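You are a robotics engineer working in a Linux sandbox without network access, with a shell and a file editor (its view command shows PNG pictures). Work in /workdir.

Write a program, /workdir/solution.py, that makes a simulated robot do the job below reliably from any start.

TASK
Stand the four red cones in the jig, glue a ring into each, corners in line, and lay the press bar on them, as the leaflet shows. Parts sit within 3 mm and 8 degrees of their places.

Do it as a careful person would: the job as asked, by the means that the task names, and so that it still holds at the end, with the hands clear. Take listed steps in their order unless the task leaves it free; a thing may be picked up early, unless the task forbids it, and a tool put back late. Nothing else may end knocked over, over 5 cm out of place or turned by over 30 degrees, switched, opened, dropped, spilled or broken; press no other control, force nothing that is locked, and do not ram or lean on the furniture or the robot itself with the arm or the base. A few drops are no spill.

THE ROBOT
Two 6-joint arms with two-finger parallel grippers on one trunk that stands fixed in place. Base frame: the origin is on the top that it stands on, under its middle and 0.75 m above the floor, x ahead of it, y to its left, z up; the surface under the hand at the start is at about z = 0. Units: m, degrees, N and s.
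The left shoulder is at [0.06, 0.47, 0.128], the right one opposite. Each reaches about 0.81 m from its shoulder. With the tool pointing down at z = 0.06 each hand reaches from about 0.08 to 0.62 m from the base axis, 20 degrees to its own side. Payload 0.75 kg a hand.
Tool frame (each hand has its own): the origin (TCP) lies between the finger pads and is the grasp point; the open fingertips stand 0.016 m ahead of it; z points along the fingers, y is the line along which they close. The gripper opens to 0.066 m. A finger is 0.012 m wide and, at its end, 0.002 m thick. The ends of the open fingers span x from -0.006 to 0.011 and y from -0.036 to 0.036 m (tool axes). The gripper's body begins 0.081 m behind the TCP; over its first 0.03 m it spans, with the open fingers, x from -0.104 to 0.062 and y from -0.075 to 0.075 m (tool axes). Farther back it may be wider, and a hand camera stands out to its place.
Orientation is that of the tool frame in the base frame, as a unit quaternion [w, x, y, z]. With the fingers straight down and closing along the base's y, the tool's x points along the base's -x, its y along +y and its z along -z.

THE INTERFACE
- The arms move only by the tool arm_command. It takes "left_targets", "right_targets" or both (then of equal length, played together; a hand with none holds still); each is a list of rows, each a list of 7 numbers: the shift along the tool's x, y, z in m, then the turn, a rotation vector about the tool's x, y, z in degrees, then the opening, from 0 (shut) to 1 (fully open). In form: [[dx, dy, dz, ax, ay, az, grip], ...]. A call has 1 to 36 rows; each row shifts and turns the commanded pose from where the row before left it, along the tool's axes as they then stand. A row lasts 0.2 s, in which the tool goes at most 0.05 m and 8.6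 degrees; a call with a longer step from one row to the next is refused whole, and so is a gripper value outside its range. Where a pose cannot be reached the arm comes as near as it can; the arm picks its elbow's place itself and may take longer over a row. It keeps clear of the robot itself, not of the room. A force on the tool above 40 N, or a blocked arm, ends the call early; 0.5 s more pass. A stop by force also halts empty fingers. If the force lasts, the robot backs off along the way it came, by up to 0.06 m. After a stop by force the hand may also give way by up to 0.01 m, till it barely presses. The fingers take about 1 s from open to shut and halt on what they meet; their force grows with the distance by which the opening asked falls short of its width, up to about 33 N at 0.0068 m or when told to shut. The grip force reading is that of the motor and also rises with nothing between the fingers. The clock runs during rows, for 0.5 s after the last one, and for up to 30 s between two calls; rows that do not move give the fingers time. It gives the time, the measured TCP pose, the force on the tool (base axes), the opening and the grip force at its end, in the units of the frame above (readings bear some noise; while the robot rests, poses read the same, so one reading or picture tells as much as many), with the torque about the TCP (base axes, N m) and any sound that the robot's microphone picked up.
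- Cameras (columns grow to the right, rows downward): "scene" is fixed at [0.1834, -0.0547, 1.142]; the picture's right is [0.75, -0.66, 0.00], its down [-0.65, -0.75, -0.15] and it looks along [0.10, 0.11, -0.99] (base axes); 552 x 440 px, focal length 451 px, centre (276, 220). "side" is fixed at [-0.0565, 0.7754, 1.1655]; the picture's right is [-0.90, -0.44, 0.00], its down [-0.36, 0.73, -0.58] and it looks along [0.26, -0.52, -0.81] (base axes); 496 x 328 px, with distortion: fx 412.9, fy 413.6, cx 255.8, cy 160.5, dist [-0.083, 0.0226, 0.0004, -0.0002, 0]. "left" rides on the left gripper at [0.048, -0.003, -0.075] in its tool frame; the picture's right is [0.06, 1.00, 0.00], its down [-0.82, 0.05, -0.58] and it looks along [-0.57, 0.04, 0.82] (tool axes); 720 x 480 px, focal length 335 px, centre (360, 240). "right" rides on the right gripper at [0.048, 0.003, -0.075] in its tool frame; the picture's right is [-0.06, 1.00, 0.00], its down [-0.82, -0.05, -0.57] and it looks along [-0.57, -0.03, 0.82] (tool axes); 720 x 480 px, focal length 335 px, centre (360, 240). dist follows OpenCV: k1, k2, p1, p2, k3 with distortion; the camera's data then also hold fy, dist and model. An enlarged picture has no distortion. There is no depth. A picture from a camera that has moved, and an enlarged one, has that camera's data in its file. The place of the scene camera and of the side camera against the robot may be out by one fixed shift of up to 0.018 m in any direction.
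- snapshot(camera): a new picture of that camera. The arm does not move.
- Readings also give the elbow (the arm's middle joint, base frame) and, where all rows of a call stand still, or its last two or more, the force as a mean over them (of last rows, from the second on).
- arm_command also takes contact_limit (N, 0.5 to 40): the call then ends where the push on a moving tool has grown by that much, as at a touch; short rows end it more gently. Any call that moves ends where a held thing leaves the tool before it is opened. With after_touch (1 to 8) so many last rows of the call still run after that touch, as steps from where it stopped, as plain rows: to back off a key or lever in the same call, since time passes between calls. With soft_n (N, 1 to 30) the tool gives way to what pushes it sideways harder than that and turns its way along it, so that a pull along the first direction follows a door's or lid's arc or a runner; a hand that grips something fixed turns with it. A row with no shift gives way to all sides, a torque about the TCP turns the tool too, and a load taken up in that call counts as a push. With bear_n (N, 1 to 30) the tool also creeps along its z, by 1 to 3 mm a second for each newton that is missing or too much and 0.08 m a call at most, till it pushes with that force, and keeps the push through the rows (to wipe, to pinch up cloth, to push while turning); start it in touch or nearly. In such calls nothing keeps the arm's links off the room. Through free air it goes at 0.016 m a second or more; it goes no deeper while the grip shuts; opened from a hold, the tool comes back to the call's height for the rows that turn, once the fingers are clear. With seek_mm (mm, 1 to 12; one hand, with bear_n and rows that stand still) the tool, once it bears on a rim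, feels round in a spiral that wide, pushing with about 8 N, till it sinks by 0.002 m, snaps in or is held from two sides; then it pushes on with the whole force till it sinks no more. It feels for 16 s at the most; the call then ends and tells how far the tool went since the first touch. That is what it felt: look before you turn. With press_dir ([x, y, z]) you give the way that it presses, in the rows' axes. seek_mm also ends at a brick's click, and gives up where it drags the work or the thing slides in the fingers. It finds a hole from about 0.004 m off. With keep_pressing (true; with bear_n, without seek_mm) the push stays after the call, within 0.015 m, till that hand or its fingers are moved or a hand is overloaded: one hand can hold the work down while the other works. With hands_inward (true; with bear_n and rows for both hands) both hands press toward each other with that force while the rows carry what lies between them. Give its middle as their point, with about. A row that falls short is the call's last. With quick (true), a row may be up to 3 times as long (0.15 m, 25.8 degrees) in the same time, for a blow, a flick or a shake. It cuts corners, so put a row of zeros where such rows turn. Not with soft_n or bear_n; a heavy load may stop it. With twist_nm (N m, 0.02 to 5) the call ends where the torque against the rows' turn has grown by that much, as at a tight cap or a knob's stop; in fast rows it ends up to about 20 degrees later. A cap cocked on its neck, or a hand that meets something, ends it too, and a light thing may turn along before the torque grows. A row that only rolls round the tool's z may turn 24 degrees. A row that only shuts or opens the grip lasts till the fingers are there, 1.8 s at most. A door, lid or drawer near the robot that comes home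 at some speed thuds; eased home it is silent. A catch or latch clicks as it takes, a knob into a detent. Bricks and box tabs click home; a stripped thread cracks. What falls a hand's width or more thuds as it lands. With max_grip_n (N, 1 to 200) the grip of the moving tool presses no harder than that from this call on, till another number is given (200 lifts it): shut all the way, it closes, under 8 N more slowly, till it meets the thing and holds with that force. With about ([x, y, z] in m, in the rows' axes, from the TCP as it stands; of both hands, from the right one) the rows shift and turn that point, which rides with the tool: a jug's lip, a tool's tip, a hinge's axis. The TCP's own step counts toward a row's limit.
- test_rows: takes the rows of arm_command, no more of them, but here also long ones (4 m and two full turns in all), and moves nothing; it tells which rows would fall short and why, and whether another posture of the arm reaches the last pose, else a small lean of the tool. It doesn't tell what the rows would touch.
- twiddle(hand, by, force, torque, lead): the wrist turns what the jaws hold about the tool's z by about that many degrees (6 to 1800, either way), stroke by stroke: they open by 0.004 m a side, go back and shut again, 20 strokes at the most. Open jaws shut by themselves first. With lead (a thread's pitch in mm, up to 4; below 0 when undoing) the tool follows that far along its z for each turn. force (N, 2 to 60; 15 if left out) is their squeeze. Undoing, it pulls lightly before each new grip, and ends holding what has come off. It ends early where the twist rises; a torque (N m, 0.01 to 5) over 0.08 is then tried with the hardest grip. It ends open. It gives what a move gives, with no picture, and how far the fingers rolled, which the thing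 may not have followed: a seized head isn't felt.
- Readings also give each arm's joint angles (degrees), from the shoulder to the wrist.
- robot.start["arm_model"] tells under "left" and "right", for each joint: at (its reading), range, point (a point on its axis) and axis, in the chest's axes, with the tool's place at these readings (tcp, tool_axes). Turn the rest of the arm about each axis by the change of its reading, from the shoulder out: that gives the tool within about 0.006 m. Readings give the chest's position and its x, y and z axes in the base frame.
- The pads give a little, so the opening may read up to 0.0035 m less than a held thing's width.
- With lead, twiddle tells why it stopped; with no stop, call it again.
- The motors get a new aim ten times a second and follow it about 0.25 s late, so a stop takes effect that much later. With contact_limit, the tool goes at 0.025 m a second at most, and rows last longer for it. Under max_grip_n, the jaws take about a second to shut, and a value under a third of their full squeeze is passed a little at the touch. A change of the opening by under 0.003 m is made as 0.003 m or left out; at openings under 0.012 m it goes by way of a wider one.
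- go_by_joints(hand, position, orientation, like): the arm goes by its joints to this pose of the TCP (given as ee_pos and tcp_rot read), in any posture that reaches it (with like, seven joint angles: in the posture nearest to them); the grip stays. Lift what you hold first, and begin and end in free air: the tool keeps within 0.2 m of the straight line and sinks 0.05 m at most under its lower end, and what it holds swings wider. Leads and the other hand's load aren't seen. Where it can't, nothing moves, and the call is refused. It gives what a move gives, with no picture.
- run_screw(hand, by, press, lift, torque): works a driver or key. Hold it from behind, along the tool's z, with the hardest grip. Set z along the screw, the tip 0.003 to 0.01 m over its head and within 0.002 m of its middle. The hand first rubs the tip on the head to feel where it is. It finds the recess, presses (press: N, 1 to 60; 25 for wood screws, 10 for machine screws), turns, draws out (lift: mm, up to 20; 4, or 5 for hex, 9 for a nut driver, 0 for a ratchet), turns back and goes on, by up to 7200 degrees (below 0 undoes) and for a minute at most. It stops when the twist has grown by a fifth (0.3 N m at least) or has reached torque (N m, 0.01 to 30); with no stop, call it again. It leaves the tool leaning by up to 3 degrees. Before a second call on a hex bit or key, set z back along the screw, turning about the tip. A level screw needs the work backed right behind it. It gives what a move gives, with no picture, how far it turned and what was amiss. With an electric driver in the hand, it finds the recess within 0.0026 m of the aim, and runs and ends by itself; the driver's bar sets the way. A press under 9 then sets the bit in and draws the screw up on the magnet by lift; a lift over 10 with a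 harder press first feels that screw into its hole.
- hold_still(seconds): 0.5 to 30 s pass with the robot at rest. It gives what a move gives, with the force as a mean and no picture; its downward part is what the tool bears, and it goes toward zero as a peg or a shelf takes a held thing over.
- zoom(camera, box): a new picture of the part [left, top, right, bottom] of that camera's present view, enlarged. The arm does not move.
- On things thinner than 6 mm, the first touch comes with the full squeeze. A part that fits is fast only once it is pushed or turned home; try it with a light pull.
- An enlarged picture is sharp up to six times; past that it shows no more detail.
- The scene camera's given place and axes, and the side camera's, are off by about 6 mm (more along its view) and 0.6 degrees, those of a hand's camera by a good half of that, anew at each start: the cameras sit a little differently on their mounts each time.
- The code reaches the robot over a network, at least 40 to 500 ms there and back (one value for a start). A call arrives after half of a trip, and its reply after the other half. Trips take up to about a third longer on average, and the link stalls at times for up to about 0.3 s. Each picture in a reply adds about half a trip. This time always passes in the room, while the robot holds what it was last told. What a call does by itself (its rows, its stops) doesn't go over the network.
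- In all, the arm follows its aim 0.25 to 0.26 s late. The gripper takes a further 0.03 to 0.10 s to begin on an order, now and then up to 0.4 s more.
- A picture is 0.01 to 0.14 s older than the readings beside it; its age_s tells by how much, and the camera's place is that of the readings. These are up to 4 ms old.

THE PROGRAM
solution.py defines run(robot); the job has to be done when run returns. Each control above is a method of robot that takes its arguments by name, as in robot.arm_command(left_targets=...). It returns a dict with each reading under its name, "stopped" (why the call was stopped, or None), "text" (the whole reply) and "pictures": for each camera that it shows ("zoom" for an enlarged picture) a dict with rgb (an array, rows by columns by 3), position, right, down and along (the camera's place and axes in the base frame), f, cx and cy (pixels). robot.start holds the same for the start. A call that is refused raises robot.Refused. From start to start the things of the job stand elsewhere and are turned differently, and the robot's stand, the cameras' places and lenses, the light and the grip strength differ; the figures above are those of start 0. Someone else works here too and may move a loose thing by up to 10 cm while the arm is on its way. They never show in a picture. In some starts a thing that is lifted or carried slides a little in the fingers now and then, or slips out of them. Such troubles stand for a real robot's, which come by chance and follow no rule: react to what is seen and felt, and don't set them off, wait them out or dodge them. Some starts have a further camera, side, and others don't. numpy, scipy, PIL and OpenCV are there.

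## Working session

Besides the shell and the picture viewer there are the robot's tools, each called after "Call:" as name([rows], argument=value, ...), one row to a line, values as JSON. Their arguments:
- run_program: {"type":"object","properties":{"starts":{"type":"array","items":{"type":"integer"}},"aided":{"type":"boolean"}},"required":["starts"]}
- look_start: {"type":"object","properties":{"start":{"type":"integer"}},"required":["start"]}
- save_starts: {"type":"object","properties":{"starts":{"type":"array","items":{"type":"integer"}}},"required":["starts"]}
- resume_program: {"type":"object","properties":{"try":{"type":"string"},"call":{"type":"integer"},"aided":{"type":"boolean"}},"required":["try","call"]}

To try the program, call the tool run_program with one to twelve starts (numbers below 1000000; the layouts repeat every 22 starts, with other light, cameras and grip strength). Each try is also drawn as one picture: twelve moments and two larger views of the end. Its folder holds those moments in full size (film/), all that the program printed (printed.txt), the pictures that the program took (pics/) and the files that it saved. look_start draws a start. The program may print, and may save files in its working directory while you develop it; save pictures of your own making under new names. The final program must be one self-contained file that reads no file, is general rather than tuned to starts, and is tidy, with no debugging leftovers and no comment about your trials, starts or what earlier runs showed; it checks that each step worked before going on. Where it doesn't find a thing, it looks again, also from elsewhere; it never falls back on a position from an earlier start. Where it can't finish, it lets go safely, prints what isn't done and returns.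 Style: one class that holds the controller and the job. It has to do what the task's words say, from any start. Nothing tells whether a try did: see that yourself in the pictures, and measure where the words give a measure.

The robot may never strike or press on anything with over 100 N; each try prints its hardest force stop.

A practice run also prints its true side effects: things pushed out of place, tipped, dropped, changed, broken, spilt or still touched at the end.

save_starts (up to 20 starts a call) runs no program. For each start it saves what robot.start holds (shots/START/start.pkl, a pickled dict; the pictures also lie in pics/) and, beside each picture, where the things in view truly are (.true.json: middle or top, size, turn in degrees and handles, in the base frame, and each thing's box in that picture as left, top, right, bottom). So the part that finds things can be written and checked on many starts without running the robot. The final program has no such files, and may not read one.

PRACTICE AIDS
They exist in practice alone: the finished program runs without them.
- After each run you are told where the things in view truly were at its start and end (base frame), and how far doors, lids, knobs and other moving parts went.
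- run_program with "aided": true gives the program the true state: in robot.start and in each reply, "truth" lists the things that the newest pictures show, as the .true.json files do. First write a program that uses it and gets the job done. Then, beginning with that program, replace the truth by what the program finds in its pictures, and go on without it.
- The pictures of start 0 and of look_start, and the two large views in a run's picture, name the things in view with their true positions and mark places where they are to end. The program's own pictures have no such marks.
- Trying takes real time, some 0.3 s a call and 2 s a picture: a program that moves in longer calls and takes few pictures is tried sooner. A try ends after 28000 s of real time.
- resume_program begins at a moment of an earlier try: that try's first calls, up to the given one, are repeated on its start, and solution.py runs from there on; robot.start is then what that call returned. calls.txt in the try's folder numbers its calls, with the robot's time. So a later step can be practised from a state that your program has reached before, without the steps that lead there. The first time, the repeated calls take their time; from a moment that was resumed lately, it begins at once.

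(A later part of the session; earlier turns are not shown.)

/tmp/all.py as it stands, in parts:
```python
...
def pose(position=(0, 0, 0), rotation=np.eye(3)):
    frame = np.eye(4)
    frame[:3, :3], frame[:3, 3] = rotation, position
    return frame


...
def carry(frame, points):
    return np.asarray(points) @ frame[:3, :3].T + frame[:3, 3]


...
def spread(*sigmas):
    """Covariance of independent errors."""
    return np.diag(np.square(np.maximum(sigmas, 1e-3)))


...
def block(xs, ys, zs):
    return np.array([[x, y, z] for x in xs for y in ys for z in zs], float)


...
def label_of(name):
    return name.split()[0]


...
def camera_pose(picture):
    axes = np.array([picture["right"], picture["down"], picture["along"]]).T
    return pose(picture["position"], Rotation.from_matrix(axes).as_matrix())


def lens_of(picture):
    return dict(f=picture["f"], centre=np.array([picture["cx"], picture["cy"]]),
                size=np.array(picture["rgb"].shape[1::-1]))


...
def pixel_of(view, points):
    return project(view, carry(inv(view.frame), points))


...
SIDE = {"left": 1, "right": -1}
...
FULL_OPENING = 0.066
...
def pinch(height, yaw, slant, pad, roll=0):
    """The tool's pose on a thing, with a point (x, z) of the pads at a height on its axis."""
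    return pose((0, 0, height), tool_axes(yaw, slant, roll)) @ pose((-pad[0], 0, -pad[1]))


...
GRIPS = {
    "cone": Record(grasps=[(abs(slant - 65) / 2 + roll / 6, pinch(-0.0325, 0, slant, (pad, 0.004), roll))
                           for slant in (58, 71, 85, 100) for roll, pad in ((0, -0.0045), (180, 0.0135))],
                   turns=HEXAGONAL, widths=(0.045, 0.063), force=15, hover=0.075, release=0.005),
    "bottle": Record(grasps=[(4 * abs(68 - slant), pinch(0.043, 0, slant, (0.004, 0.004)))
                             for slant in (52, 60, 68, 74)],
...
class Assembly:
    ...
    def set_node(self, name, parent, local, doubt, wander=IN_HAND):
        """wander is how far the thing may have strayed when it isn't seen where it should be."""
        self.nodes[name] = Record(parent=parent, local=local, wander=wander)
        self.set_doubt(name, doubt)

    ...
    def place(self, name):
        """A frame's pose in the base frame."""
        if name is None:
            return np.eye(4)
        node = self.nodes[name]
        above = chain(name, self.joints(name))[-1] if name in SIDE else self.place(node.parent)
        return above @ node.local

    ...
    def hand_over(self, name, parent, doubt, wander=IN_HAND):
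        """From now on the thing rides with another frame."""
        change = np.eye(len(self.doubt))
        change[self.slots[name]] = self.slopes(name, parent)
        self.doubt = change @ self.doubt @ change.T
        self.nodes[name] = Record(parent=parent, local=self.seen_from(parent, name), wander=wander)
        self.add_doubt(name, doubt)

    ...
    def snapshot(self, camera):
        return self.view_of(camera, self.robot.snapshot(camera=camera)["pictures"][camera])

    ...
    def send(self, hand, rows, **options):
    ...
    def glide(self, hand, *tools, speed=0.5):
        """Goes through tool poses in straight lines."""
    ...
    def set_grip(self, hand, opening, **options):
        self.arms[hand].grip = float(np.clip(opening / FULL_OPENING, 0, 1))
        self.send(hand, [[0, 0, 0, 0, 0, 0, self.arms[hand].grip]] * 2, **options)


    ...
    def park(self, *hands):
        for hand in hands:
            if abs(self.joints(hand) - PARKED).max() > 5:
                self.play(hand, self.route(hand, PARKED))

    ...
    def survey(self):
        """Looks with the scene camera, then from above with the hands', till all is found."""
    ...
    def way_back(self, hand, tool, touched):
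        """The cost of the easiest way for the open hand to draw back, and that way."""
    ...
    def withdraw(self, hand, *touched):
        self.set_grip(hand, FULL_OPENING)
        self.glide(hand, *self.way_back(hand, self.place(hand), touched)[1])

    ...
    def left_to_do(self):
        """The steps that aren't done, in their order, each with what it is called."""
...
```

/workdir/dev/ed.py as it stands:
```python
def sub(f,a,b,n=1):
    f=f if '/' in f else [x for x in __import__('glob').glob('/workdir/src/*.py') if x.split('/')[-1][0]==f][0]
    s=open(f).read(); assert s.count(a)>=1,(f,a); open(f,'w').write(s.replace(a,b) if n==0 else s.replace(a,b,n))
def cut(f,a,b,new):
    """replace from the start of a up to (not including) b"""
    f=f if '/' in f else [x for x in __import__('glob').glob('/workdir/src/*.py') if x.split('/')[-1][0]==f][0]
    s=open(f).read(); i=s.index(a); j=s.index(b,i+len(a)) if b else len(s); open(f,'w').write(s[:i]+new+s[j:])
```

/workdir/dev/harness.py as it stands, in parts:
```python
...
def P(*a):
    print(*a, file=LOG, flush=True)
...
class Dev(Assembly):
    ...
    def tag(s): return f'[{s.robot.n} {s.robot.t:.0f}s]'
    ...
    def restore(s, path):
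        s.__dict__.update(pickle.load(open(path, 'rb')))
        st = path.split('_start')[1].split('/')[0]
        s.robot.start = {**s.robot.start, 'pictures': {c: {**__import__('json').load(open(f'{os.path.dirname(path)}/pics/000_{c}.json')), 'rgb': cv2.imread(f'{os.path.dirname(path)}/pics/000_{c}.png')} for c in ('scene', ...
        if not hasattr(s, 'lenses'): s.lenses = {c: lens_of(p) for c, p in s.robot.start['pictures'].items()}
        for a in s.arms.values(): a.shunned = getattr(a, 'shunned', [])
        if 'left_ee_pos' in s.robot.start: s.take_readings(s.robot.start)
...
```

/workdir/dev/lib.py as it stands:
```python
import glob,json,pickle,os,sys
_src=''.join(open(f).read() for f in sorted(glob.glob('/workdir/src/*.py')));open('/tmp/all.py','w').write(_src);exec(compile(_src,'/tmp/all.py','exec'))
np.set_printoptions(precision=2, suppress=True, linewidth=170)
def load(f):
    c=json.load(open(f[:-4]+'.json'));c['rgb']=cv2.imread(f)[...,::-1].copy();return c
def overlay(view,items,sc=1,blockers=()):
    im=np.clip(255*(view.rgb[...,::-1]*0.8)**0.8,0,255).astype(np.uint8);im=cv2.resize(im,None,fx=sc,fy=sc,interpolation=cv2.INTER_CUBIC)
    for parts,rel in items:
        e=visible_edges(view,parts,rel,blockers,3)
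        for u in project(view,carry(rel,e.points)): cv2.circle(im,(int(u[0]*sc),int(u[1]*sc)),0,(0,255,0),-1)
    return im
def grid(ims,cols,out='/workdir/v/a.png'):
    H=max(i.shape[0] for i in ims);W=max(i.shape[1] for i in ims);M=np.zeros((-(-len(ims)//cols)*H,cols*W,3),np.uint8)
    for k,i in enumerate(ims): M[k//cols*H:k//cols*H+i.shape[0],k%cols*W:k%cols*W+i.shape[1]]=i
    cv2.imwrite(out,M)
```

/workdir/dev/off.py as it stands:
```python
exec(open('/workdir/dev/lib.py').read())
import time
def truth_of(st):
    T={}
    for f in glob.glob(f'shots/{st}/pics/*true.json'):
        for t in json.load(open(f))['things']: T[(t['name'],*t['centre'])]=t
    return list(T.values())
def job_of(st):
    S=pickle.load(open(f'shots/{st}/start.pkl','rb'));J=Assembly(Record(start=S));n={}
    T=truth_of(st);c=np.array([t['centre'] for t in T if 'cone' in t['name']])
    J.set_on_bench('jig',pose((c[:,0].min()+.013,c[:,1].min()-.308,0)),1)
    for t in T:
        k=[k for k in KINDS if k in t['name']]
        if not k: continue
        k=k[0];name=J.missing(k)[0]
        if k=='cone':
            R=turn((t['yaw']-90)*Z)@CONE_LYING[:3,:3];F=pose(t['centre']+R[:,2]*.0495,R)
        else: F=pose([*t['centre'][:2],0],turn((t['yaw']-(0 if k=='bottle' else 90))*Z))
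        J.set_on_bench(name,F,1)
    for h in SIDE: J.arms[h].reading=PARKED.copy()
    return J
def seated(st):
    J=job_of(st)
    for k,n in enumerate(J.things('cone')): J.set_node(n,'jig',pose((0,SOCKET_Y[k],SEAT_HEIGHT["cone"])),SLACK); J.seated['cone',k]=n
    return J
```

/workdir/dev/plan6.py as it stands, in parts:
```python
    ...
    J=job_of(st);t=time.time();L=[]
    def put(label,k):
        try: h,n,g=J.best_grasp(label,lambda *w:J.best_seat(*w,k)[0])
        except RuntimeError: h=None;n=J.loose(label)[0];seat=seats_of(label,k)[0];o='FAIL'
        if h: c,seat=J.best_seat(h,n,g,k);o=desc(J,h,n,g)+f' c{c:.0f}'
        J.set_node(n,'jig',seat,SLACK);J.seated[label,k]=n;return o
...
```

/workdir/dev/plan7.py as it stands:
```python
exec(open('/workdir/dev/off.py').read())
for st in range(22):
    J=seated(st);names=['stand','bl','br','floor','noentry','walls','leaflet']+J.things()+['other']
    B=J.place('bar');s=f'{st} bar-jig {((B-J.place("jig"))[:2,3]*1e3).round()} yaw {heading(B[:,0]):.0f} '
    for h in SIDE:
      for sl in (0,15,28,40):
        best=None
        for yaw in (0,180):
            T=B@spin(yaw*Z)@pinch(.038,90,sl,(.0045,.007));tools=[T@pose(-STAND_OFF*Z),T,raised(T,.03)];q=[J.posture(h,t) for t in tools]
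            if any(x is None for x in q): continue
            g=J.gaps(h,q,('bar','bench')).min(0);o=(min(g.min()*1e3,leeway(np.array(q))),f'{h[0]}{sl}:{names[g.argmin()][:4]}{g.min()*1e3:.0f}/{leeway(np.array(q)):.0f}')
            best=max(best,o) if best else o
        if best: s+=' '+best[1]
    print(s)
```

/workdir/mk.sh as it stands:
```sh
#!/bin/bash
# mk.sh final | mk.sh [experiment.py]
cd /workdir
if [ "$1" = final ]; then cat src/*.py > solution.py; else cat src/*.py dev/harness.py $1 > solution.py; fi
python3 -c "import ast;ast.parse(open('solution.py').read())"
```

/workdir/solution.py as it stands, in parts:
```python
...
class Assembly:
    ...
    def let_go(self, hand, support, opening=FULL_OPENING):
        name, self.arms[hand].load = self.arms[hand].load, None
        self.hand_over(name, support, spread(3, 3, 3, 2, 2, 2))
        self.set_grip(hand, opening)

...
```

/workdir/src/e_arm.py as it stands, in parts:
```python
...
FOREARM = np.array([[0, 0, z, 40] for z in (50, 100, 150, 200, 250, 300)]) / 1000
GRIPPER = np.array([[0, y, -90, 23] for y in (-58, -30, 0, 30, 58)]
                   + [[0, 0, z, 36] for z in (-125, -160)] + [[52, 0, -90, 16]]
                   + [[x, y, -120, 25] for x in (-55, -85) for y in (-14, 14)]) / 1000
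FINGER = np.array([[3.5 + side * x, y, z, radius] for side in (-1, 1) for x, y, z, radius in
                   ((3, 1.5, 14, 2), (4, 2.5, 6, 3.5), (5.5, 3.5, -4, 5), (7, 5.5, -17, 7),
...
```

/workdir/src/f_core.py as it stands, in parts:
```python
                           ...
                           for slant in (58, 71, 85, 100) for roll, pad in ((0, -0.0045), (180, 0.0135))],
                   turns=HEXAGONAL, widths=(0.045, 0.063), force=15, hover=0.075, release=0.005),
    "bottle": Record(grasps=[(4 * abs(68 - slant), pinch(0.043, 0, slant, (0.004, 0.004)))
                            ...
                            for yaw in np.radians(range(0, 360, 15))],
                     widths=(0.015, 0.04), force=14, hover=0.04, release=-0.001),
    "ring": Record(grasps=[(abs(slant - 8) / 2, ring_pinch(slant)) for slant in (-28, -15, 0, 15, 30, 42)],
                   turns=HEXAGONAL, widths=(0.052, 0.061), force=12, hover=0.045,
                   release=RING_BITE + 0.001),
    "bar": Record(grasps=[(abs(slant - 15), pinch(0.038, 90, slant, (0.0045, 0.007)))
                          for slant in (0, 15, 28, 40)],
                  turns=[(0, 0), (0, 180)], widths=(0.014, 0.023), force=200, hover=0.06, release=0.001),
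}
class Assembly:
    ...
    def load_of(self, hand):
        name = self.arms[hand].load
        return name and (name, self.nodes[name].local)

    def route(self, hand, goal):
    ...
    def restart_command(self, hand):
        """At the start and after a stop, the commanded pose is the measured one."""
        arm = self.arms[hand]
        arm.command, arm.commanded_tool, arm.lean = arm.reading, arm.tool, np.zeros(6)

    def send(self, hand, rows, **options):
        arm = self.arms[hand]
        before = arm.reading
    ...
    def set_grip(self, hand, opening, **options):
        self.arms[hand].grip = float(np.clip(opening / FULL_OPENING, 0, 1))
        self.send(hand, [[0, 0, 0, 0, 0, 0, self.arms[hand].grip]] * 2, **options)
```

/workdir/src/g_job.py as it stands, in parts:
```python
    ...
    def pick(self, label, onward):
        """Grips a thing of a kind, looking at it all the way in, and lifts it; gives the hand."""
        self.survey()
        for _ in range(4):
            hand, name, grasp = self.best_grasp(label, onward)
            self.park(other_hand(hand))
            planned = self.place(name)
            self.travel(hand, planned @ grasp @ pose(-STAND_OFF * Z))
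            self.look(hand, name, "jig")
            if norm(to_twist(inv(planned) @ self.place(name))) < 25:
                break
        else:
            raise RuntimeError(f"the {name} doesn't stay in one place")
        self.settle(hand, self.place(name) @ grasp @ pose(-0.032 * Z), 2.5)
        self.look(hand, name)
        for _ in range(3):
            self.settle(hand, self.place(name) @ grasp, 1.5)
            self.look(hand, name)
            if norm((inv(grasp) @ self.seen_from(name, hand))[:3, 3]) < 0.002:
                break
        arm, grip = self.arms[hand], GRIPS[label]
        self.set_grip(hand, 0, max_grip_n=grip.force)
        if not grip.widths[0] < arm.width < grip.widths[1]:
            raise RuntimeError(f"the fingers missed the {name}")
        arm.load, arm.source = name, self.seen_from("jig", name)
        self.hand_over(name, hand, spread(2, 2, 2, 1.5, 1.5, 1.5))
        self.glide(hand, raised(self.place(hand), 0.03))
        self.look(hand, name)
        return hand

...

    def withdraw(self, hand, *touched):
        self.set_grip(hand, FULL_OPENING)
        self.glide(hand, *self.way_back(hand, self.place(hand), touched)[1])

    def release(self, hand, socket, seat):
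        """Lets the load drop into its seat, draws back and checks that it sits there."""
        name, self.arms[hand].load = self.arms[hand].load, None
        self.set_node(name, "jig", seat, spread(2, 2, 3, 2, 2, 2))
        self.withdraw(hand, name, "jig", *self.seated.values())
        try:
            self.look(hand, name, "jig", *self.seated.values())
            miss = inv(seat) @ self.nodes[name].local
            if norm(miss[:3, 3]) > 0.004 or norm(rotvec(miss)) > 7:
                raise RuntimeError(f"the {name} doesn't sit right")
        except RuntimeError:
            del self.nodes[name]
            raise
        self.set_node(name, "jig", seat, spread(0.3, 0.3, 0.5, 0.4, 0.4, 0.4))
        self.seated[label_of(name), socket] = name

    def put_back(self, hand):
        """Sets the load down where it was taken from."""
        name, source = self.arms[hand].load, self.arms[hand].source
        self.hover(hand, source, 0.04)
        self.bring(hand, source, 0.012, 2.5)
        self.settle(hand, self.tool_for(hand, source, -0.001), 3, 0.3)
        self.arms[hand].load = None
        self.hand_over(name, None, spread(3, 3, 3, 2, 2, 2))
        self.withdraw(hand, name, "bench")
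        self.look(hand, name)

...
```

```bash
cd /workdir && cat > dev/rail.py <<'EOF'
exec(open('/workdir/dev/lib.py').read())
ims=[]
def draw(p,T,sc,box):
    v=Record(frame=camera_pose(p),**lens_of(p))
    im=(255*(p['rgb'][...,::-1]/255.)**.55).astype(np.uint8)
    c=pixel_of(v,carry(T,[0,0,-.09])).astype(int);x0,y0=np.clip(c-box,0,None)
    im=cv2.resize(im[y0:c[1]+box,x0:c[0]+box],None,fx=sc,fy=sc,interpolation=cv2.INTER_CUBIC)
    B=block((-15,15),(-75,75),(-111,-81))/1000;u=((pixel_of(v,carry(T,B))-[x0,y0])*sc).astype(int)
    for i,j in itertools.combinations(range(8),2):
        if (B[i]!=B[j]).sum()==1: cv2.line(im,tuple(u[i].tolist()),tuple(u[j].tolist()),(0,255,0),1)
    return im
for st,cam,h in ((0,'side','left'),(0,'scene','left'),(4,'scene','right'),(2,'side','left'),(5,'scene','left'),(9,'scene','right'),(7,'side','left'),(11,'side','left')):
    S=pickle.load(open(f'shots/{st}/start.pkl','rb'));w,x,y,z=S[h+'_tcp_rot']
    if cam in S['pictures']: ims.append(draw(S['pictures'][cam],pose(S[h+'_ee_pos'],Rotation.from_quat([x,y,z,w]).as_matrix()),2.6,80))
grid(ims,4)
EOF
python3 dev/rail.py; ls runs/01[456]_start4/pics | grep -e left -e zoom | grep png | tr '\n' ' '
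```

```text
159_left.png 168_zoom.png 169_zoom.png 174_zoom.png 175_zoom.png 180_zoom.png 181_zoom.png 185_zoom.png 186_zoom.png 191_zoom.png 192_zoom.png 198_zoom.png 199_zoom.png 160_left.png 163_zoom.png 164_zoom.png 167_zoom.png 168_zoom.png 171_zoom.png 172_zoom.png 175_zoom.png 177_zoom.png 180_zoom.png 181_zoom.png 184_zoom.png 185_zoom.png 189_zoom.png 190_zoom.png 193_zoom.png 194_zoom.png 197_zoom.png 198_zoom.png 202_zoom.png 203_zoom.png 206_zoom.png 207_zoom.png 210_zoom.png 211_zoom.png 214_zoom.png 215_zoom.png 219_zoom.png 220_zoom.png 223_zoom.png 224_zoom.png 
```

View /workdir/v/a.png

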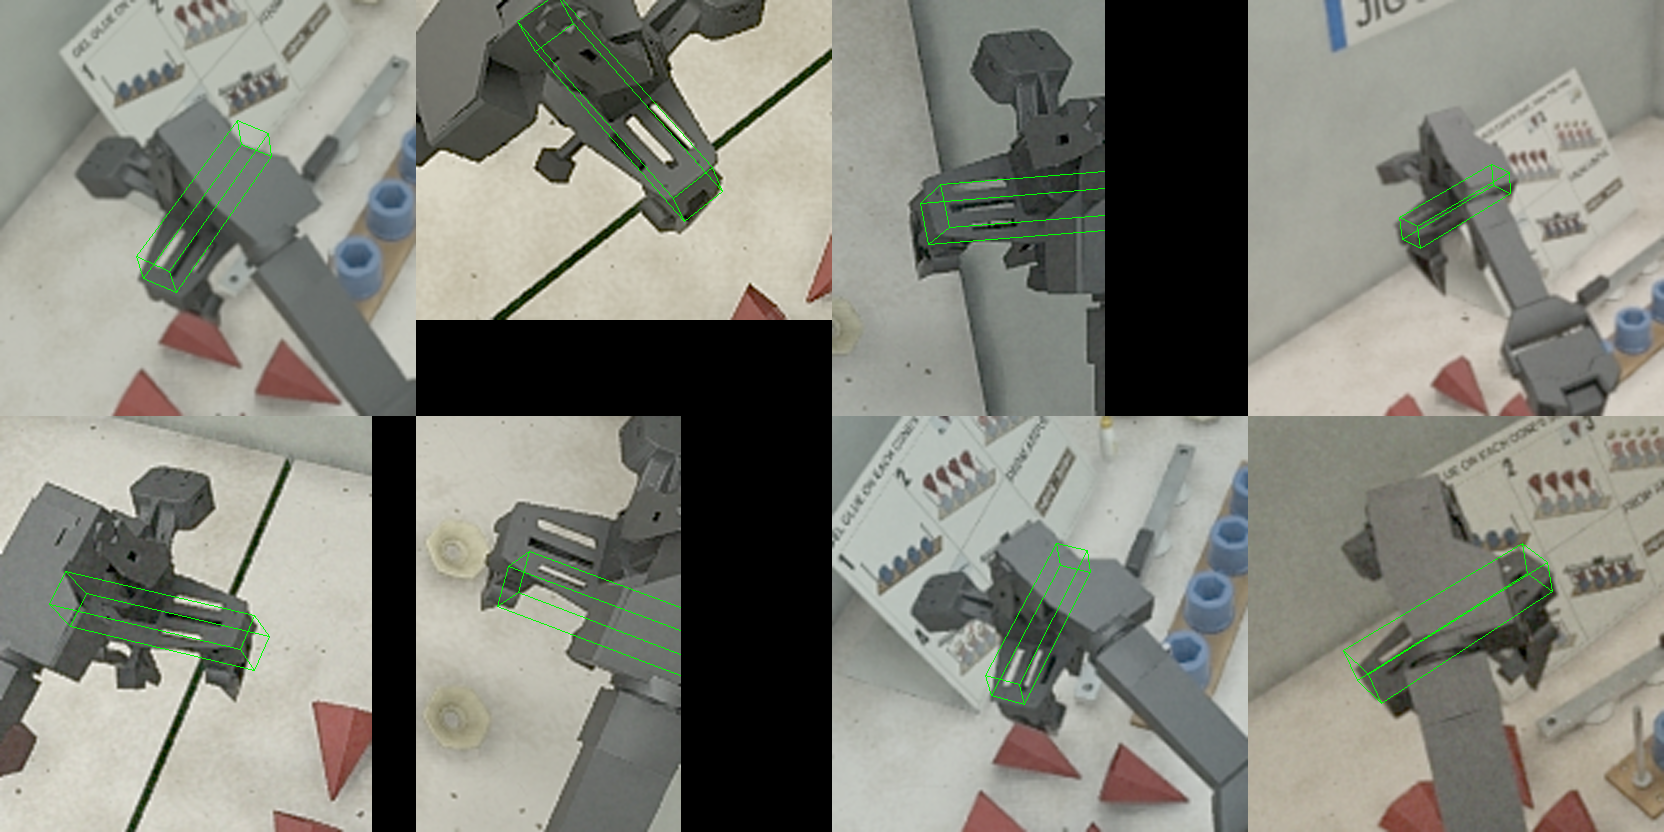

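```bash
cd /workdir && cat > /tmp/e.py <<'EOF'
exec(open('/workdir/dev/ed.py').read())
cut('e','GRIPPER = ','FINGER = ','''RAIL = ((14, 10, -96, 16), (9, 34, -96, 16), (4, 58, -96, 16), (11, 69, -87, 7))
GRIPPER = np.array([[x * a, y * b, z, radius] for x, y, z, radius in RAIL for a in (-1, 1) for b in (-1, 1)]
                   + [[0, 0, z, 36] for z in (-125, -160)] + [[52, 0, -90, 16]]
                   + [[x, y, -120, 25] for x in (-55, -85) for y in (-14, 14)]) / 1000
''')
sub('f','widths=(0.045, 0.063), force=15,','opening=FULL_OPENING, widths=(0.045, 0.063), force=15,\n                  ')
sub('f','widths=(0.015, 0.04), force=14,','opening=FULL_OPENING, widths=(0.015, 0.04), force=14,\n                    ')
sub('f','''widths=(0.052, 0.061), force=12, hover=0.045,
                   release''','''opening=FULL_OPENING, widths=(0.052, 0.061), force=12,
                   hover=0.045, release''')
sub('f','widths=(0.014, 0.023), force=200,','opening=0.036, widths=(0.014, 0.023), force=200,\n                 ')
sub('f','pinch(0.038, 90, slant, (0.0045, 0.007))','pinch(0.039, 90, slant, (0.0045, 0.009))')
sub('f','(0, 15, 28, 40)','(0, 8, 16, 28, 40)')
sub('f','''        self.arms[hand].grip = float(np.clip(opening / FULL_OPENING, 0, 1))
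        self.send(hand, [[0, 0, 0, 0, 0, 0, self.arms[hand].grip]] * 2, **options)
''','''        arm = self.arms[hand]
        if arm.grip != opening / FULL_OPENING:
            arm.grip = opening / FULL_OPENING
            self.send(hand, [[0, 0, 0, 0, 0, 0, arm.grip]] * 2, **options)
''')
sub('g','''        self.survey()
        for _ in range(4):
            hand, name''','''        grip = GRIPS[label]
        for hand in SIDE:
            self.set_grip(hand, grip.opening)
        self.survey()
        for _ in range(4):
            hand, name''')
sub('g','arm, grip = self.arms[hand], GRIPS[label]','arm = self.arms[hand]')
sub('g','''    def withdraw(self, hand, *touched):
        self.set_grip(hand, FULL_OPENING)
        self.glide(hand, *self.way_back(hand, self.place(hand), touched)[1])
''','''    def let_go(self, hand, name, *touched):
        """Opens the hand round a thing and draws it back."""
        self.arms[hand].load = None
        self.set_grip(hand, GRIPS[label_of(name)].opening)
        self.glide(hand, *self.way_back(hand, self.place(hand), (name, *touched))[1])
''')
sub('g','''        name, self.arms[hand].load = self.arms[hand].load, None
        self.set_node(name, "jig", seat, spread(2, 2, 3, 2, 2, 2))
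        self.withdraw(hand, name, "jig"''','''        name = self.arms[hand].load
        self.set_node(name, "jig", seat, spread(2, 2, 3, 2, 2, 2))
        self.let_go(hand, name, "jig"''')
sub('g','''        self.arms[hand].load = None
        self.hand_over(name, None, spread(3, 3, 3, 2, 2, 2))
        self.withdraw(hand, name, "bench")''','''        self.hand_over(name, None, spread(3, 3, 3, 2, 2, 2))
        self.let_go(hand, name, "bench")''')
sub('/workdir/dev/plan7.py',"J=seated(st);","J=seated(st);J.arms['left'].width=J.arms['right'].width=.036;")
sub('/workdir/dev/plan7.py',"pinch(.038,90,sl,(.0045,.007))","pinch(.039,90,sl,(.0045,.009))")
sub('/workdir/dev/plan7.py',"(0,15,28,40)","(0,8,16,28,40)")
sub('/workdir/dev/plan6.py',"    def put(label,k):\n","    def put(label,k):\n        for a in J.arms.values(): a.width=GRIPS[label].opening\n")
EOF
python3 /tmp/e.py && python3 dev/plan7.py
```

```text
0 bar-jig [122.   9.] yaw 177  l8:cone10/8 l16:cone7/21 l28:cone7/27 l40:cone10/30 r0:cone11/8 r8:cone11/22 r16:cone6/27 r28:cone3/33 r40:cone5/28
1 bar-jig [127.   8.] yaw 175  l28:cone12/16 l40:cone15/21 r0:cone11/24 r8:cone12/30 r16:cone8/34 r28:cone6/35 r40:cone8/27
2 bar-jig [121.   1.] yaw 0  l8:cone10/0 l16:cone6/20 l28:cone4/26 l40:cone7/30 r0:cone11/15 r8:cone10/23 r16:cone6/28 r28:cone4/33 r40:cone7/30
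3 bar-jig [ 95. -10.] yaw -180  l8:cone10/10 l16:cone6/21 l28:cone-3/28 l40:cone-13/28 r0:cone12/24 r8:cone10/29 r16:cone6/33 r28:cone-3/35 r40:cone-11/27
4 bar-jig [129.   0.] yaw 174  l16:cone12/17 l28:cone15/23 l40:cone16/27 r0:cone12/11 r8:cone11/23 r16:cone8/28 r28:cone8/33 r40:cone9/26
5 bar-jig [138.  11.] yaw -180  l16:cone18/19 l28:cone20/26 l40:cone17/29 r8:cone17/18 r16:cone18/24 r28:cone20/29 r40:cone17/32
6 bar-jig [145.  18.] yaw 176  l28:cone27/15 l40:cone25/20 r0:cone24/22 r8:cone23/26 r16:cone23/30 r28:cone24/35 r40:cone18/30
7 bar-jig [114.  -6.] yaw -177  l8:cone10/21 l16:cone6/27 l28:cone-2/33 l40:cone-2/22 r0:cone12/24 r8:cone10/20 r16:cone6/36 r28:cone1/34 r40:cone3/27
8 bar-jig [126.   4.] yaw 171  l16:cone10/18 l28:cone14/24 l40:cone17/27 r0:cone11/10 r8:cone12/23 r16:cone7/28 r28:cone3/34 r40:cone4/23
9 bar-jig [109.  17.] yaw -173  l8:cone10/11 l16:cone6/22 l28:cone-3/30 l40:cone-8/19 r0:cone12/33 r8:cone10/37 r16:cone6/40 r28:cone-0/35 r40:cone2/30
10 bar-jig [102.  10.] yaw 179  l8:cone10/18 l16:cone6/24 l28:cone-3/30 l40:cone-8/30 r0:cone12/18 r8:cone10/25 r16:cone6/30 r28:cone-3/35 r40:cone-10/27
11 bar-jig [115.  16.] yaw 174  l8:cone10/16 l16:cone6/23 l28:cone3/28 l40:cone6/31 r0:cone11/6 r8:cone11/22 r16:cone8/27 r28:cone-3/33 r40:cone-4/25
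12 bar-jig [115.  16.] yaw 179  l8:cone10/3 l16:cone6/20 l28:cone0/27 l40:cone2/27 r0:cone12/32 r8:cone11/37 r16:cone6/40 r28:cone-1/30 r40:cone0/24
13 bar-jig [154.  -5.] yaw -178  l28:cone27/4 l40:cone27/17 r0:cone33/25 r8:cone33/28 r16:cone34/31 r28:cone29/35 r40:cone30/36
14 bar-jig [100.  16.] yaw -179  l8:cone10/13 l16:cone6/23 l28:cone-3/29 l40:cone-8/23 r0:cone12/23 r8:cone10/38 r16:cone6/42 r28:cone-3/30 r40:cone-10/24
15 bar-jig [126.  10.] yaw 179  l0:cone12/27 l8:cone12/19 l16:cone8/36 l28:cone9/34 l40:cone12/26 r8:cone12/17 r16:cone8/24 r28:cone8/30 r40:cone11/25
16 bar-jig [120.  14.] yaw 9  l8:cone10/17 l16:cone6/24 l28:cone-1/30 l40:cone-2/23 r0:cone11/3 r8:cone10/20 r16:cone8/25 r28:cone8/29 r40:cone14/31
17 bar-jig [117.  15.] yaw 179  l8:cone10/16 l16:cone6/23 l28:cone2/29 l40:cone4/31 r0:cone12/5 r8:cone11/21 r16:cone6/27 r28:cone1/32 r40:cone2/29
18 bar-jig [131.   2.] yaw 178  l8:cone12/8 l16:cone12/21 l28:cone15/29 l40:cone15/24 r0:cone13/19 r8:cone12/16 r16:cone12/14 r28:cone12/26 r40:cone15/20
19 bar-jig [123.  -6.] yaw 174  l16:cone8/16 l28:cone9/23 l40:cone14/27 r0:cone11/19 r8:cone10/25 r16:cone6/30 r28:cone2/35 r40:cone4/25
20 bar-jig [105.  18.] yaw -176  l8:cone10/20 l16:cone6/26 l28:cone-3/32 l40:cone-8/25 r0:cone11/11 r8:cone10/22 r16:cone6/27 r28:cone-3/32 r40:cone-4/32
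21 bar-jig [120.   6.] yaw 179  l28:cone4/18 l40:cone7/23 r0:cone12/27 r8:cone10/19 r16:cone6/35 r28:cone3/36 r40:cone5/30
```

```bash
cd /workdir && cat > dev/x7.py <<'EOF'
def main(job):
    job.restore('/workdir/runs/018_start4/cp_glued.pkl'); job.glued = True
    while job.left_to_do(): job.left_to_do()[0][1]()
    job.park(*SIDE); job.snapshot('scene'); P(job.robot.truth)
EOF
./mk.sh dev/x7.py
```

```text
(no output)
```

Call:
resume_program(try="018_start4", call=239, aided=true)

```text
start 4: the program ran to its end; ended at 485 s after 30 calls; force stops 0; side effects: none; picture: runs/021_start4/film.png
truly, at the start (base frame, m): red cone middle [0.27, 0.284, 0.018], turned 95.0 degrees; cream ring middle [0.13, -0.001, 0.008], turned -94.0 degrees; red cone middle [0.27, 0.396, 0.018], turned 86.0 degrees; cream ring middle [0.151, -0.349, 0.008], turned 12.0 degrees; red cone middle [0.4, 0.286, 0.018], turned 84.0 degrees; cream ring middle [0.25, -0.361, 0.008], turned 41.0 degrees; red cone middle [0.4, 0.394, 0.018], turned 93.0 degrees; cream ring middle [0.337, -0.492, 0.008], turned 22.0 degrees; press bar middle [0.412, -0.024, 0.024], turned -96.0 degrees; gel glue bottle middle [0.447, -0.332, 0.054], turned -122.0 degrees
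truly, at the end (base frame, m): red cone middle [0.283, 0.12, 0.067], turned 90.0 degrees; cream ring middle [0.283, 0.12, 0.109], turned -90.0 degrees; red cone middle [0.283, 0.02, 0.067], turned 90.0 degrees; cream ring middle [0.151, -0.349, 0.008], turned 12.0 degrees; red cone middle [0.283, -0.08, 0.067], turned -30.0 degrees; cream ring middle [0.25, -0.361, 0.008], turned 41.0 degrees; red cone middle [0.283, -0.18, 0.067], turned 30.0 degrees; cream ring middle [0.337, -0.492, 0.008], turned 22.0 degrees; press bar middle [0.412, -0.024, 0.024], turned -96.0 degrees; leaflet middle [0.628, 0.013, 0.133], turned -89.0 degrees; gel glue bottle middle [0.451, -0.326, 0.054], turned -133.0 degrees
.opening)
    ~~~~~~~~~~~~~^^^^^^^^^^^^^^^^^^^^
  File "solution.py", line 1561, in set_grip
    super().set_grip(hand, opening, **kw); P(s.tag(), 'grip', hand, opening, kw, s.arms[hand].width, s.robot.last[hand + '_finger_force'])
                                                                                                     ~~~~~~~~~~~~^^^^^^^^^^^^^^^^^^^^^^^^
KeyError: 'left_finger_force'
```

```bash
cd /workdir && cat > /tmp/e.py <<'EOF'
exec(open('/workdir/dev/ed.py').read())
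sub('/workdir/dev/harness.py',"super().set_grip(hand, opening, **kw); P(s.tag(), 'grip', hand, opening, kw, s.arms[hand].width, s.robot.last[hand + '_finger_force'])","n = s.robot.n; super().set_grip(hand, opening, **kw)\n        if n != s.robot.n: P(s.tag(), 'grip', hand, opening, kw, s.arms[hand].width, s.robot.last[hand + '_finger_force'])")
EOF
python3 /tmp/e.py; cat > lg <<'EOF'
#!/bin/bash
# lg run [width]
grep -v -e creep -e TEXT /workdir/runs/$1/log.txt | sed -e 's/  */ /g' -e 's/\[ /[/g' -e 's/ \]/]/g' | cut -c1-${2:-170}
EOF
chmod +x lg; ./lg 021_start4 | head -80; ./mk.sh dev/x7.py
```

```text
[0 437s] == seat_ring [3]
[0 437s] == fetch ['ring', 3]
[0 437s] == pick ['ring']
[0 437s] grip left 0.066 {} 0.0659 0.1
[0 437s] grip right 0.066 {} 0.0659 0.1
[1 437s] fit scene jig sh 0.86 n 123 odd 0 d [0. 0. -0. -0.1 0. 0.] local 
[1 437s] fit scene bar sh 0.92 n 113 odd 0 d [0. -0. 0. 0.2 0. -0.] local truth err [-4.57 -4.19 0.] yaw -96.0 tilt 0 
[1 437s] MISS scene camera ring 1
[2 437s] fit scene ring 1 sh 1.00 n 70 odd 0 d [-0. -0. 0.2 -0. -0.2 0.1] local truth err [-6.77 -2.44 0.05] yaw 41.0 tilt 0 
[2 437s] MISS scene camera ring 2
[3 437s] fit scene ring 2 sh 0.97 n 68 odd 0 d [0. 0. 0.1 -0.1 0.2 0.] local truth err [-5.43 -2.86 0.01] yaw -94.0 tilt 0 
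[3 437s] MISS scene camera ring 3
[4 437s] fit scene ring 3 sh 1.00 n 70 odd 0 d [-0. 0. 0.3 -0.2 -0.1 0.1] local truth err [-7.44 -1.57 0.] yaw 12.0 tilt 0 
[4 437s] MISS scene camera ring 4
[5 437s] fit scene ring 4 sh 1.00 n 70 odd 0 d [-0. -0. -0.6 0.2 -0.3 0.1] local truth err [-7.69 -2.03 0.01] yaw 22.0 tilt 0 
[5 437s] MISS scene camera bottle
[6 437s] fit scene bottle sh 0.72 n 52 odd 5 d [0.3 0.2 0.6 5.6 -1.5 -1.1] local truth err [-7.65 -5.01 -0.23] yaw -133.0 tilt 0 
[6 437s] grasp left ring 2 [124.32 -3.74 0.01] head -95 slant 0 cpu 0.7
[6 437s] route 53 gap 25 cpu 0.0
[7 449s] l q [-83. 27. 77. 1. 77. 12.] dq [-83. 49. -5.7 0.5 -34.8 12.1] e [-0.89 -0.43 0.83 0.84 0.2 -0.75] flip [-1 0 1 0 -1 0] mm [-5.1 3.8 -0.6] w 65.9
[8 449s] fit left jig sh 0.85 n 46 odd 0 d [-0. 0.1 -0.2 0.5 -1.2 -0.2] local 
[8 449s] fit left ring 2 sh 0.98 n 107 odd 1 d [0.1 -0. 0.4 0.2 0.8 0.8] local truth err [-5.73 -2.63 0.03] yaw -94.0 tilt 0 
[9 452s] l q [-82. 30. 80. -0. 70. 13.] dq [1. 2.9 3.4 -1. -6.9 0.6] e [0.05 0.04 -0.15 -0.04 -0.04 0.13] flip [1 0 0 -1 0 0] mm [0.4 -0.8 0.4] w 65.9
[10 452s] fit left ring 2 sh 0.93 n 124 odd 1 d [-0.1 -0. 0.1 0.6 0.1 -0.4] local truth err [-5.73 -2.6 0.02] yaw -94.0 tilt 0 
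[11 454s] l q [-82. 32. 83. 0. 66. 12.] dq [-0.1 2.2 2.9 0.1 -5. -0.3] e [0.07 -0.28 -0.17 0.34 0.45 -0.49] flip [0 0 0 1 0 -1] mm [1.7 0.4 3.2] w 65.9
[12 455s] l q [-82. 32. 83. -0. 65. 13.] dq [-0.1 0.3 0.2 -0.3 -0.5 0.5] e [0.14 -0.14 0.67 -0.36 -0.82 0.59] flip [-1 0 0 -1 0 1] mm [-0.1 0.7 -2.] w 65.9
[13 456s] l q [-82. 32. 83. -0. 66. 12.] dq [-0.1 0.1 -0.7 0.4 0.8 -0.6] e [0.1 0.25 -0.14 -0.01 0.36 -0.22] flip [0 0 -1 1 1 -1] mm [0.7 1. -1.5] w 65.9
[14 458s] l q [-82. 32. 83. 0. 65. 13.] dq [-0.1 -0.3 0.1 0. -0.4 0.2] e [0.06 0.27 -0.2 0.13 -0.2 0.32] flip [0 -1 1 0 -1 1] mm [1. -1.2 -1.3] w 65.9
[15 459s] l q [-82. 32. 83. -0. 66. 12.] dq [-0.1 -0.3 0.2 -0.1 0.2 -0.3] e [-0.05 0.29 -0.18 -0.04 0.22 -0.12] flip [0 0 0 -1 1 -1] mm [-0.6 0.1 -1.6] w 65.9
[16 459s] fit left ring 2 sh 0.92 n 163 odd 0 d [-0.2 -0. -0. -0.1 -0. -0.4] local truth err [-5.77 -2.6 0.02] yaw -94.0 tilt 0 
[17 462s] grip left 0 {'max_grip_n': 12} 0.0571 9.9
[18 464s] l q [-83. 30. 80. -0. 70. 12.] dq [0. -2.3 -2.2 -0. 4.5 0.] e [-0.05 0.48 -0.44 -0.04 0.11 0.05] flip [0 0 -1 0 0 0] mm [-0.4 -1.4 -1.9] w 57.1
[18 464s] AT ring 2 [-154.02 -22.61 -72.33] rot [0.04 0.06 55.79] miss 2.5 F [0.2, -1.1, -3.8]
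[19 464s] fit left ring 2 sh 0.92 n 143 odd 1 d [-0.3 -0.1 0.8 -0.4 0.9 -0.1] local [173.4 46. 0.5 2.6 0.2 24.9] truth err [-5.08 -1.71 -0.05] yaw -94.0 tilt 0 
[19 464s] route 36 gap 24 cpu 0.1
[20 470s] l q [-58. 12. 85. -0. 84. 33.] dq [24.1 -17.7 4.5 -0. 13.4 20.6] e [0.01 -0.5 -0.26 -0.44 0.17 0.22] flip [1 0 1 0 -1 0] mm [-1.2 -0.8 5.] w 57.1
[21 470s] fit left jig sh 0.80 n 28 odd 0 d [0.1 0. 0. -0.2 0.3 -0.9] local 
[21 470s] fit left cone 1 sh 0.97 n 58 odd 1 d [-0.1 -0.1 0. -0.4 -0.6 -0.9] local [-0. 0. 0.1 0. 150.1 116.4] truth err [-4.21 -3.45 0.16] yaw 90.0 tilt 0 
[21 470s] fit left cone 2 sh 0.93 n 66 odd 1 d [0.1 -0.2 -0. 0.2 0.1 1.2] local [-0. 0. -119.9 0. -50.1 116.6] truth err [-5.66 -3.53 -0.02] yaw -30.0 tilt 0 
[21 470s] fit left cone 3 sh 0.83 n 40 odd 0 d [0.1 0.1 0. 0.1 0. -0.4] local [0.1 0. -59.9 -0.1 -150.4 116.4] truth err [-6.45 -3.84 -0.36] yaw 30.0 tilt 0 
[21 470s] fit left cone 4 sh 0.91 n 60 odd 1 d [-0. -0. -0. -0. -0.2 -0.3] local [-0. 0. 0. 0.2 49.9 116.4] truth err [-4.78 -3.61 0.01] yaw 90.0 tilt 0 
[21 470s] fit left ring 2 sh 0.93 n 145 odd 0 d [-0.1 0.3 -0. -0. 0. -0.] local [173.3 46. 1.1 2.6 0.2 24.9] truth err [-4.69 -1.9 3.05] yaw -90.0 tilt 1 
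[22 473s] l q [-59. 13. 89. 0. 78. 32.] dq [-0.3 1.5 4. 0.7 -4.7 -0.7] e [0.1 -0.36 0.2 0.06 -0.39 0.19] flip [-1 1 0 1 0 0] mm [1. 0.2 1.6] w 57.1
[22 473s] AT ring 2 [1.16 0.02 21.51] rot [-0.6 -0.09 59.91] miss 2.2 F [-0.4, -0.6, 3.0]
[23 474s] l q [-59. 13. 89. 0. 79. 32.] dq [-0.1 0.4 -0.2 -0.1 0.4 -0.2] e [0.07 -0.07 0.24 0.04 -0.05 0.32] flip [0 0 -1 0 1 0] mm [0.1 1.1 -0.7] w 57.1
[23 474s] AT ring 2 [0.09 1.22 19.27] rot [0.12 -0.04 59.74] miss 1.6 F [-3.2, 4.8, -0.9]
[24 474s] fit left jig sh 0.73 n 45 odd 0 d [0. -0. -0. 0.1 0.1 -0.] local 
[24 474s] fit left cone 1 sh 0.90 n 72 odd 0 d [0. -0. -0.1 0.1 -0. 0.1] local [-0. 0. 0. 0.1 150.2 116.4] truth err [-4.16 -3.35 0.12] yaw 90.0 tilt 0 
[24 474s] fit left cone 2 sh 0.89 n 55 odd 1 d [0.1 -0. -0. 0.2 -0.1 0.8] local [0. 0.1 -119.9 0. -50.1 116.8] truth err [-5.66 -3.58 0.15] yaw -30.0 tilt 0 
[24 474s] fit left cone 4 sh 0.92 n 98 odd 1 d [0. -0.1 -0. -0.1 -0.3 -0.1] local [0. 0. -0. 0.2 49.8 116.4] truth err [-4.74 -3.69 -0.01] yaw 90.0 tilt 0 
[24 474s] fit left ring 2 sh 0.95 n 148 odd 0 d [0. -0. 0. 0. 0. 0.1] local [173.3 46. 1. 2.7 0.2 24.9] truth err [-4.3 -2.13 2.86] yaw -90.0 tilt 1 
[25 478s] l q [-59. 14. 90. 0. 77. 32.] dq [-0.1 0.6 1.6 -0. -2.5 -0.2] e [-0.02 0.27 -0.68 0.21 0.5 -0.22] flip [0 0 1 0 -1 0] mm [1.3 -1. 1.5] w 57.1
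[25 478s] AT ring 2 [1.34 -0.9 7.94] rot [0.09 -0.22 60.15] miss 2.4 F [1.4, -1.1, 6.9]
[26 479s] l q [-59. 14. 91. 0. 76. 32.] dq [0. -0.3 0.7 -0.2 -0.5 0.2] e [-0.05 -0.25 0.09 0.13 -0.47 -0.01] flip [0 -1 0 -1 0 1] mm [0.7 -1. 1.4] w 57.1
[26 479s] AT ring 2 [0.9 -1.19 7.86] rot [-0.67 -0.15 59.93] miss 2.3 F [4.5, -5.2, 3.6]
[27 481s] l q [-59. 14. 90. 0. 76. 32.] dq [0. 0.3 -0.1 -0.1 0.5 0.] e [-0.03 -0.06 -0.12 0.12 0.11 0.02] flip [0 1 -1 0 1 0] mm [0.3 -0. 1.] w 57.1
[27 481s] AT ring 2 [0.34 -0.01 7.51] rot [-0.06 -0.13 59.92] miss 1.2 F [-0.9, 3.6, 2.9]
[28 482s] grip left 0.066 {} 0.0654 0.0
[29 484s] l q [-59. 13. 83. 0. 86. 32.] dq [-0. -1.5 -8.5 -0. 10. 0.] e [-0.19 0.71 1.06 -0.14 -0.26 0.08] flip [0 -1 0 0 0 0] mm [-2.9 1.2 -10.7] w 65.9
[30 484s] fit left jig sh 0.89 n 98 odd 1 d [0.1 0. 0. -0.2 0.6 -0.8] local 
[30 484s] fit left cone 1 sh 0.99 n 118 odd 1 d [-0.1 -0. 0.1 -0.4 0.2 -0.5] local [-0. 0. 0.1 0. 150.3 116.3] truth err [-4.17 -3.22 -0.02] yaw 90.0 tilt 0 
[30 484s] fit left cone 2 sh 0.87 n 62 odd 0 d [-0. 0. 0. 0.1 0.1 0.2] local [0. 0.1 -119.9 0. -50.2 116.8] truth err [-5.65 -3.59 0.18] yaw -30.0 tilt 0 
[30 484s] fit left cone 3 sh 0.80 n 28 odd 0 d [-0. -0. 0. 0.1 0.1 0.2] local [0.1 0. -59.9 -0. -150.4 116.5] truth err [-6.39 -3.86 -0.29] yaw 30.0 tilt 0 
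[30 484s] fit left cone 4 sh 0.90 n 84 odd 1 d [0. 0. -0. 0. -0.1 -0.1] local [0. 0. -0. 0.2 49.8 116.4] truth err [-4.73 -3.71 -0.05] yaw 90.0 tilt 0 
[30 484s] fit left ring 2 sh 1.00 n 90 odd 4 d [-0.4 0.4 -0.1 1.1 0.8 3.2] local [-0.6 0.1 59.9 -0.1 151.2 103.5] truth err [-4.39 -2.3 2.73] yaw -90.0 tilt 0 
[30 484s] CHECKPOINT 030_seat_ring call 30
 offsets {'left': array([0.55, -0.09, -0.37, -2.26, 1.25, -4.2]), 'right': array([-0.23, -0.27, 0.4 , -0.48, 2.13, -2.75])}
[30 484s] == seat_ring [2]
[30 484s] == fetch ['ring', 2]
[30 484s] == pick ['ring']
Traceback (most recent call last):
 File "solution.py", line 1603, in run
 try: main(job)
 ~~~~^^^^^
 File "solution.py", line 1609, in main
 while job.left_to_do(): job.left_to_do()[0][1]()
 ~~~~~~~~~~~~~~~~~~~~~~^^
 File "solution.py", line 1595, in f
 try: r = getattr(Assembly, _n)(s, *a, **k)
 ~~~~~~~~~~~~~~~~~~~~~^^^^^^^^^^^^
```

Call:
resume_program(try="018_start4", call=239, aided=true)

```text
start 4: the program ran to its end; ended at 579 s after 85 calls; force stops 0; side effects: none; picture: runs/022_start4/film.png
truly, at the start (base frame, m): red cone middle [0.27, 0.284, 0.018], turned 95.0 degrees; cream ring middle [0.13, -0.001, 0.008], turned -94.0 degrees; red cone middle [0.27, 0.396, 0.018], turned 86.0 degrees; cream ring middle [0.151, -0.349, 0.008], turned 12.0 degrees; red cone middle [0.4, 0.286, 0.018], turned 84.0 degrees; cream ring middle [0.25, -0.361, 0.008], turned 41.0 degrees; red cone middle [0.4, 0.394, 0.018], turned 93.0 degrees; cream ring middle [0.337, -0.492, 0.008], turned 22.0 degrees; press bar middle [0.412, -0.024, 0.024], turned -96.0 degrees; gel glue bottle middle [0.447, -0.332, 0.054], turned -122.0 degrees
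truly, at the end (base frame, m): red cone middle [0.283, 0.12, 0.067], turned 90.0 degrees; cream ring middle [0.283, 0.12, 0.109], turned -89.0 degrees; red cone middle [0.283, 0.02, 0.067], turned 90.0 degrees; cream ring middle [0.151, -0.349, 0.008], turned 12.0 degrees; red cone middle [0.283, -0.08, 0.067], turned -30.0 degrees; cream ring middle [0.283, -0.08, 0.109], turned 90.0 degrees; red cone middle [0.283, -0.18, 0.067], turned 30.0 degrees; cream ring middle [0.283, 0.02, 0.109], turned 150.0 degrees; press bar middle [0.412, -0.024, 0.024], turned -96.0 degrees; gel glue bottle middle [0.451, -0.326, 0.054], turned -133.0 degrees; leaflet middle [0.628, 0.013, 0.133], turned -89.0 degrees
~~^^
  File "solution.py", line 1596, in f
    try: r = getattr(Assembly, _n)(s, *a, **k)
             ~~~~~~~~~~~~~~~~~~~~~^^^^^^^^^^^^
  File "solution.py", line 1440, in seat_ring
    self.release(hand, socket, seat)
    ~~~~~~~~~~~~^^^^^^^^^^^^^^^^^^^^
  File "solution.py", line 1343, in release
    raise RuntimeError(f"the {name} doesn't sit right")
RuntimeError: the ring 1 doesn't sit right
```

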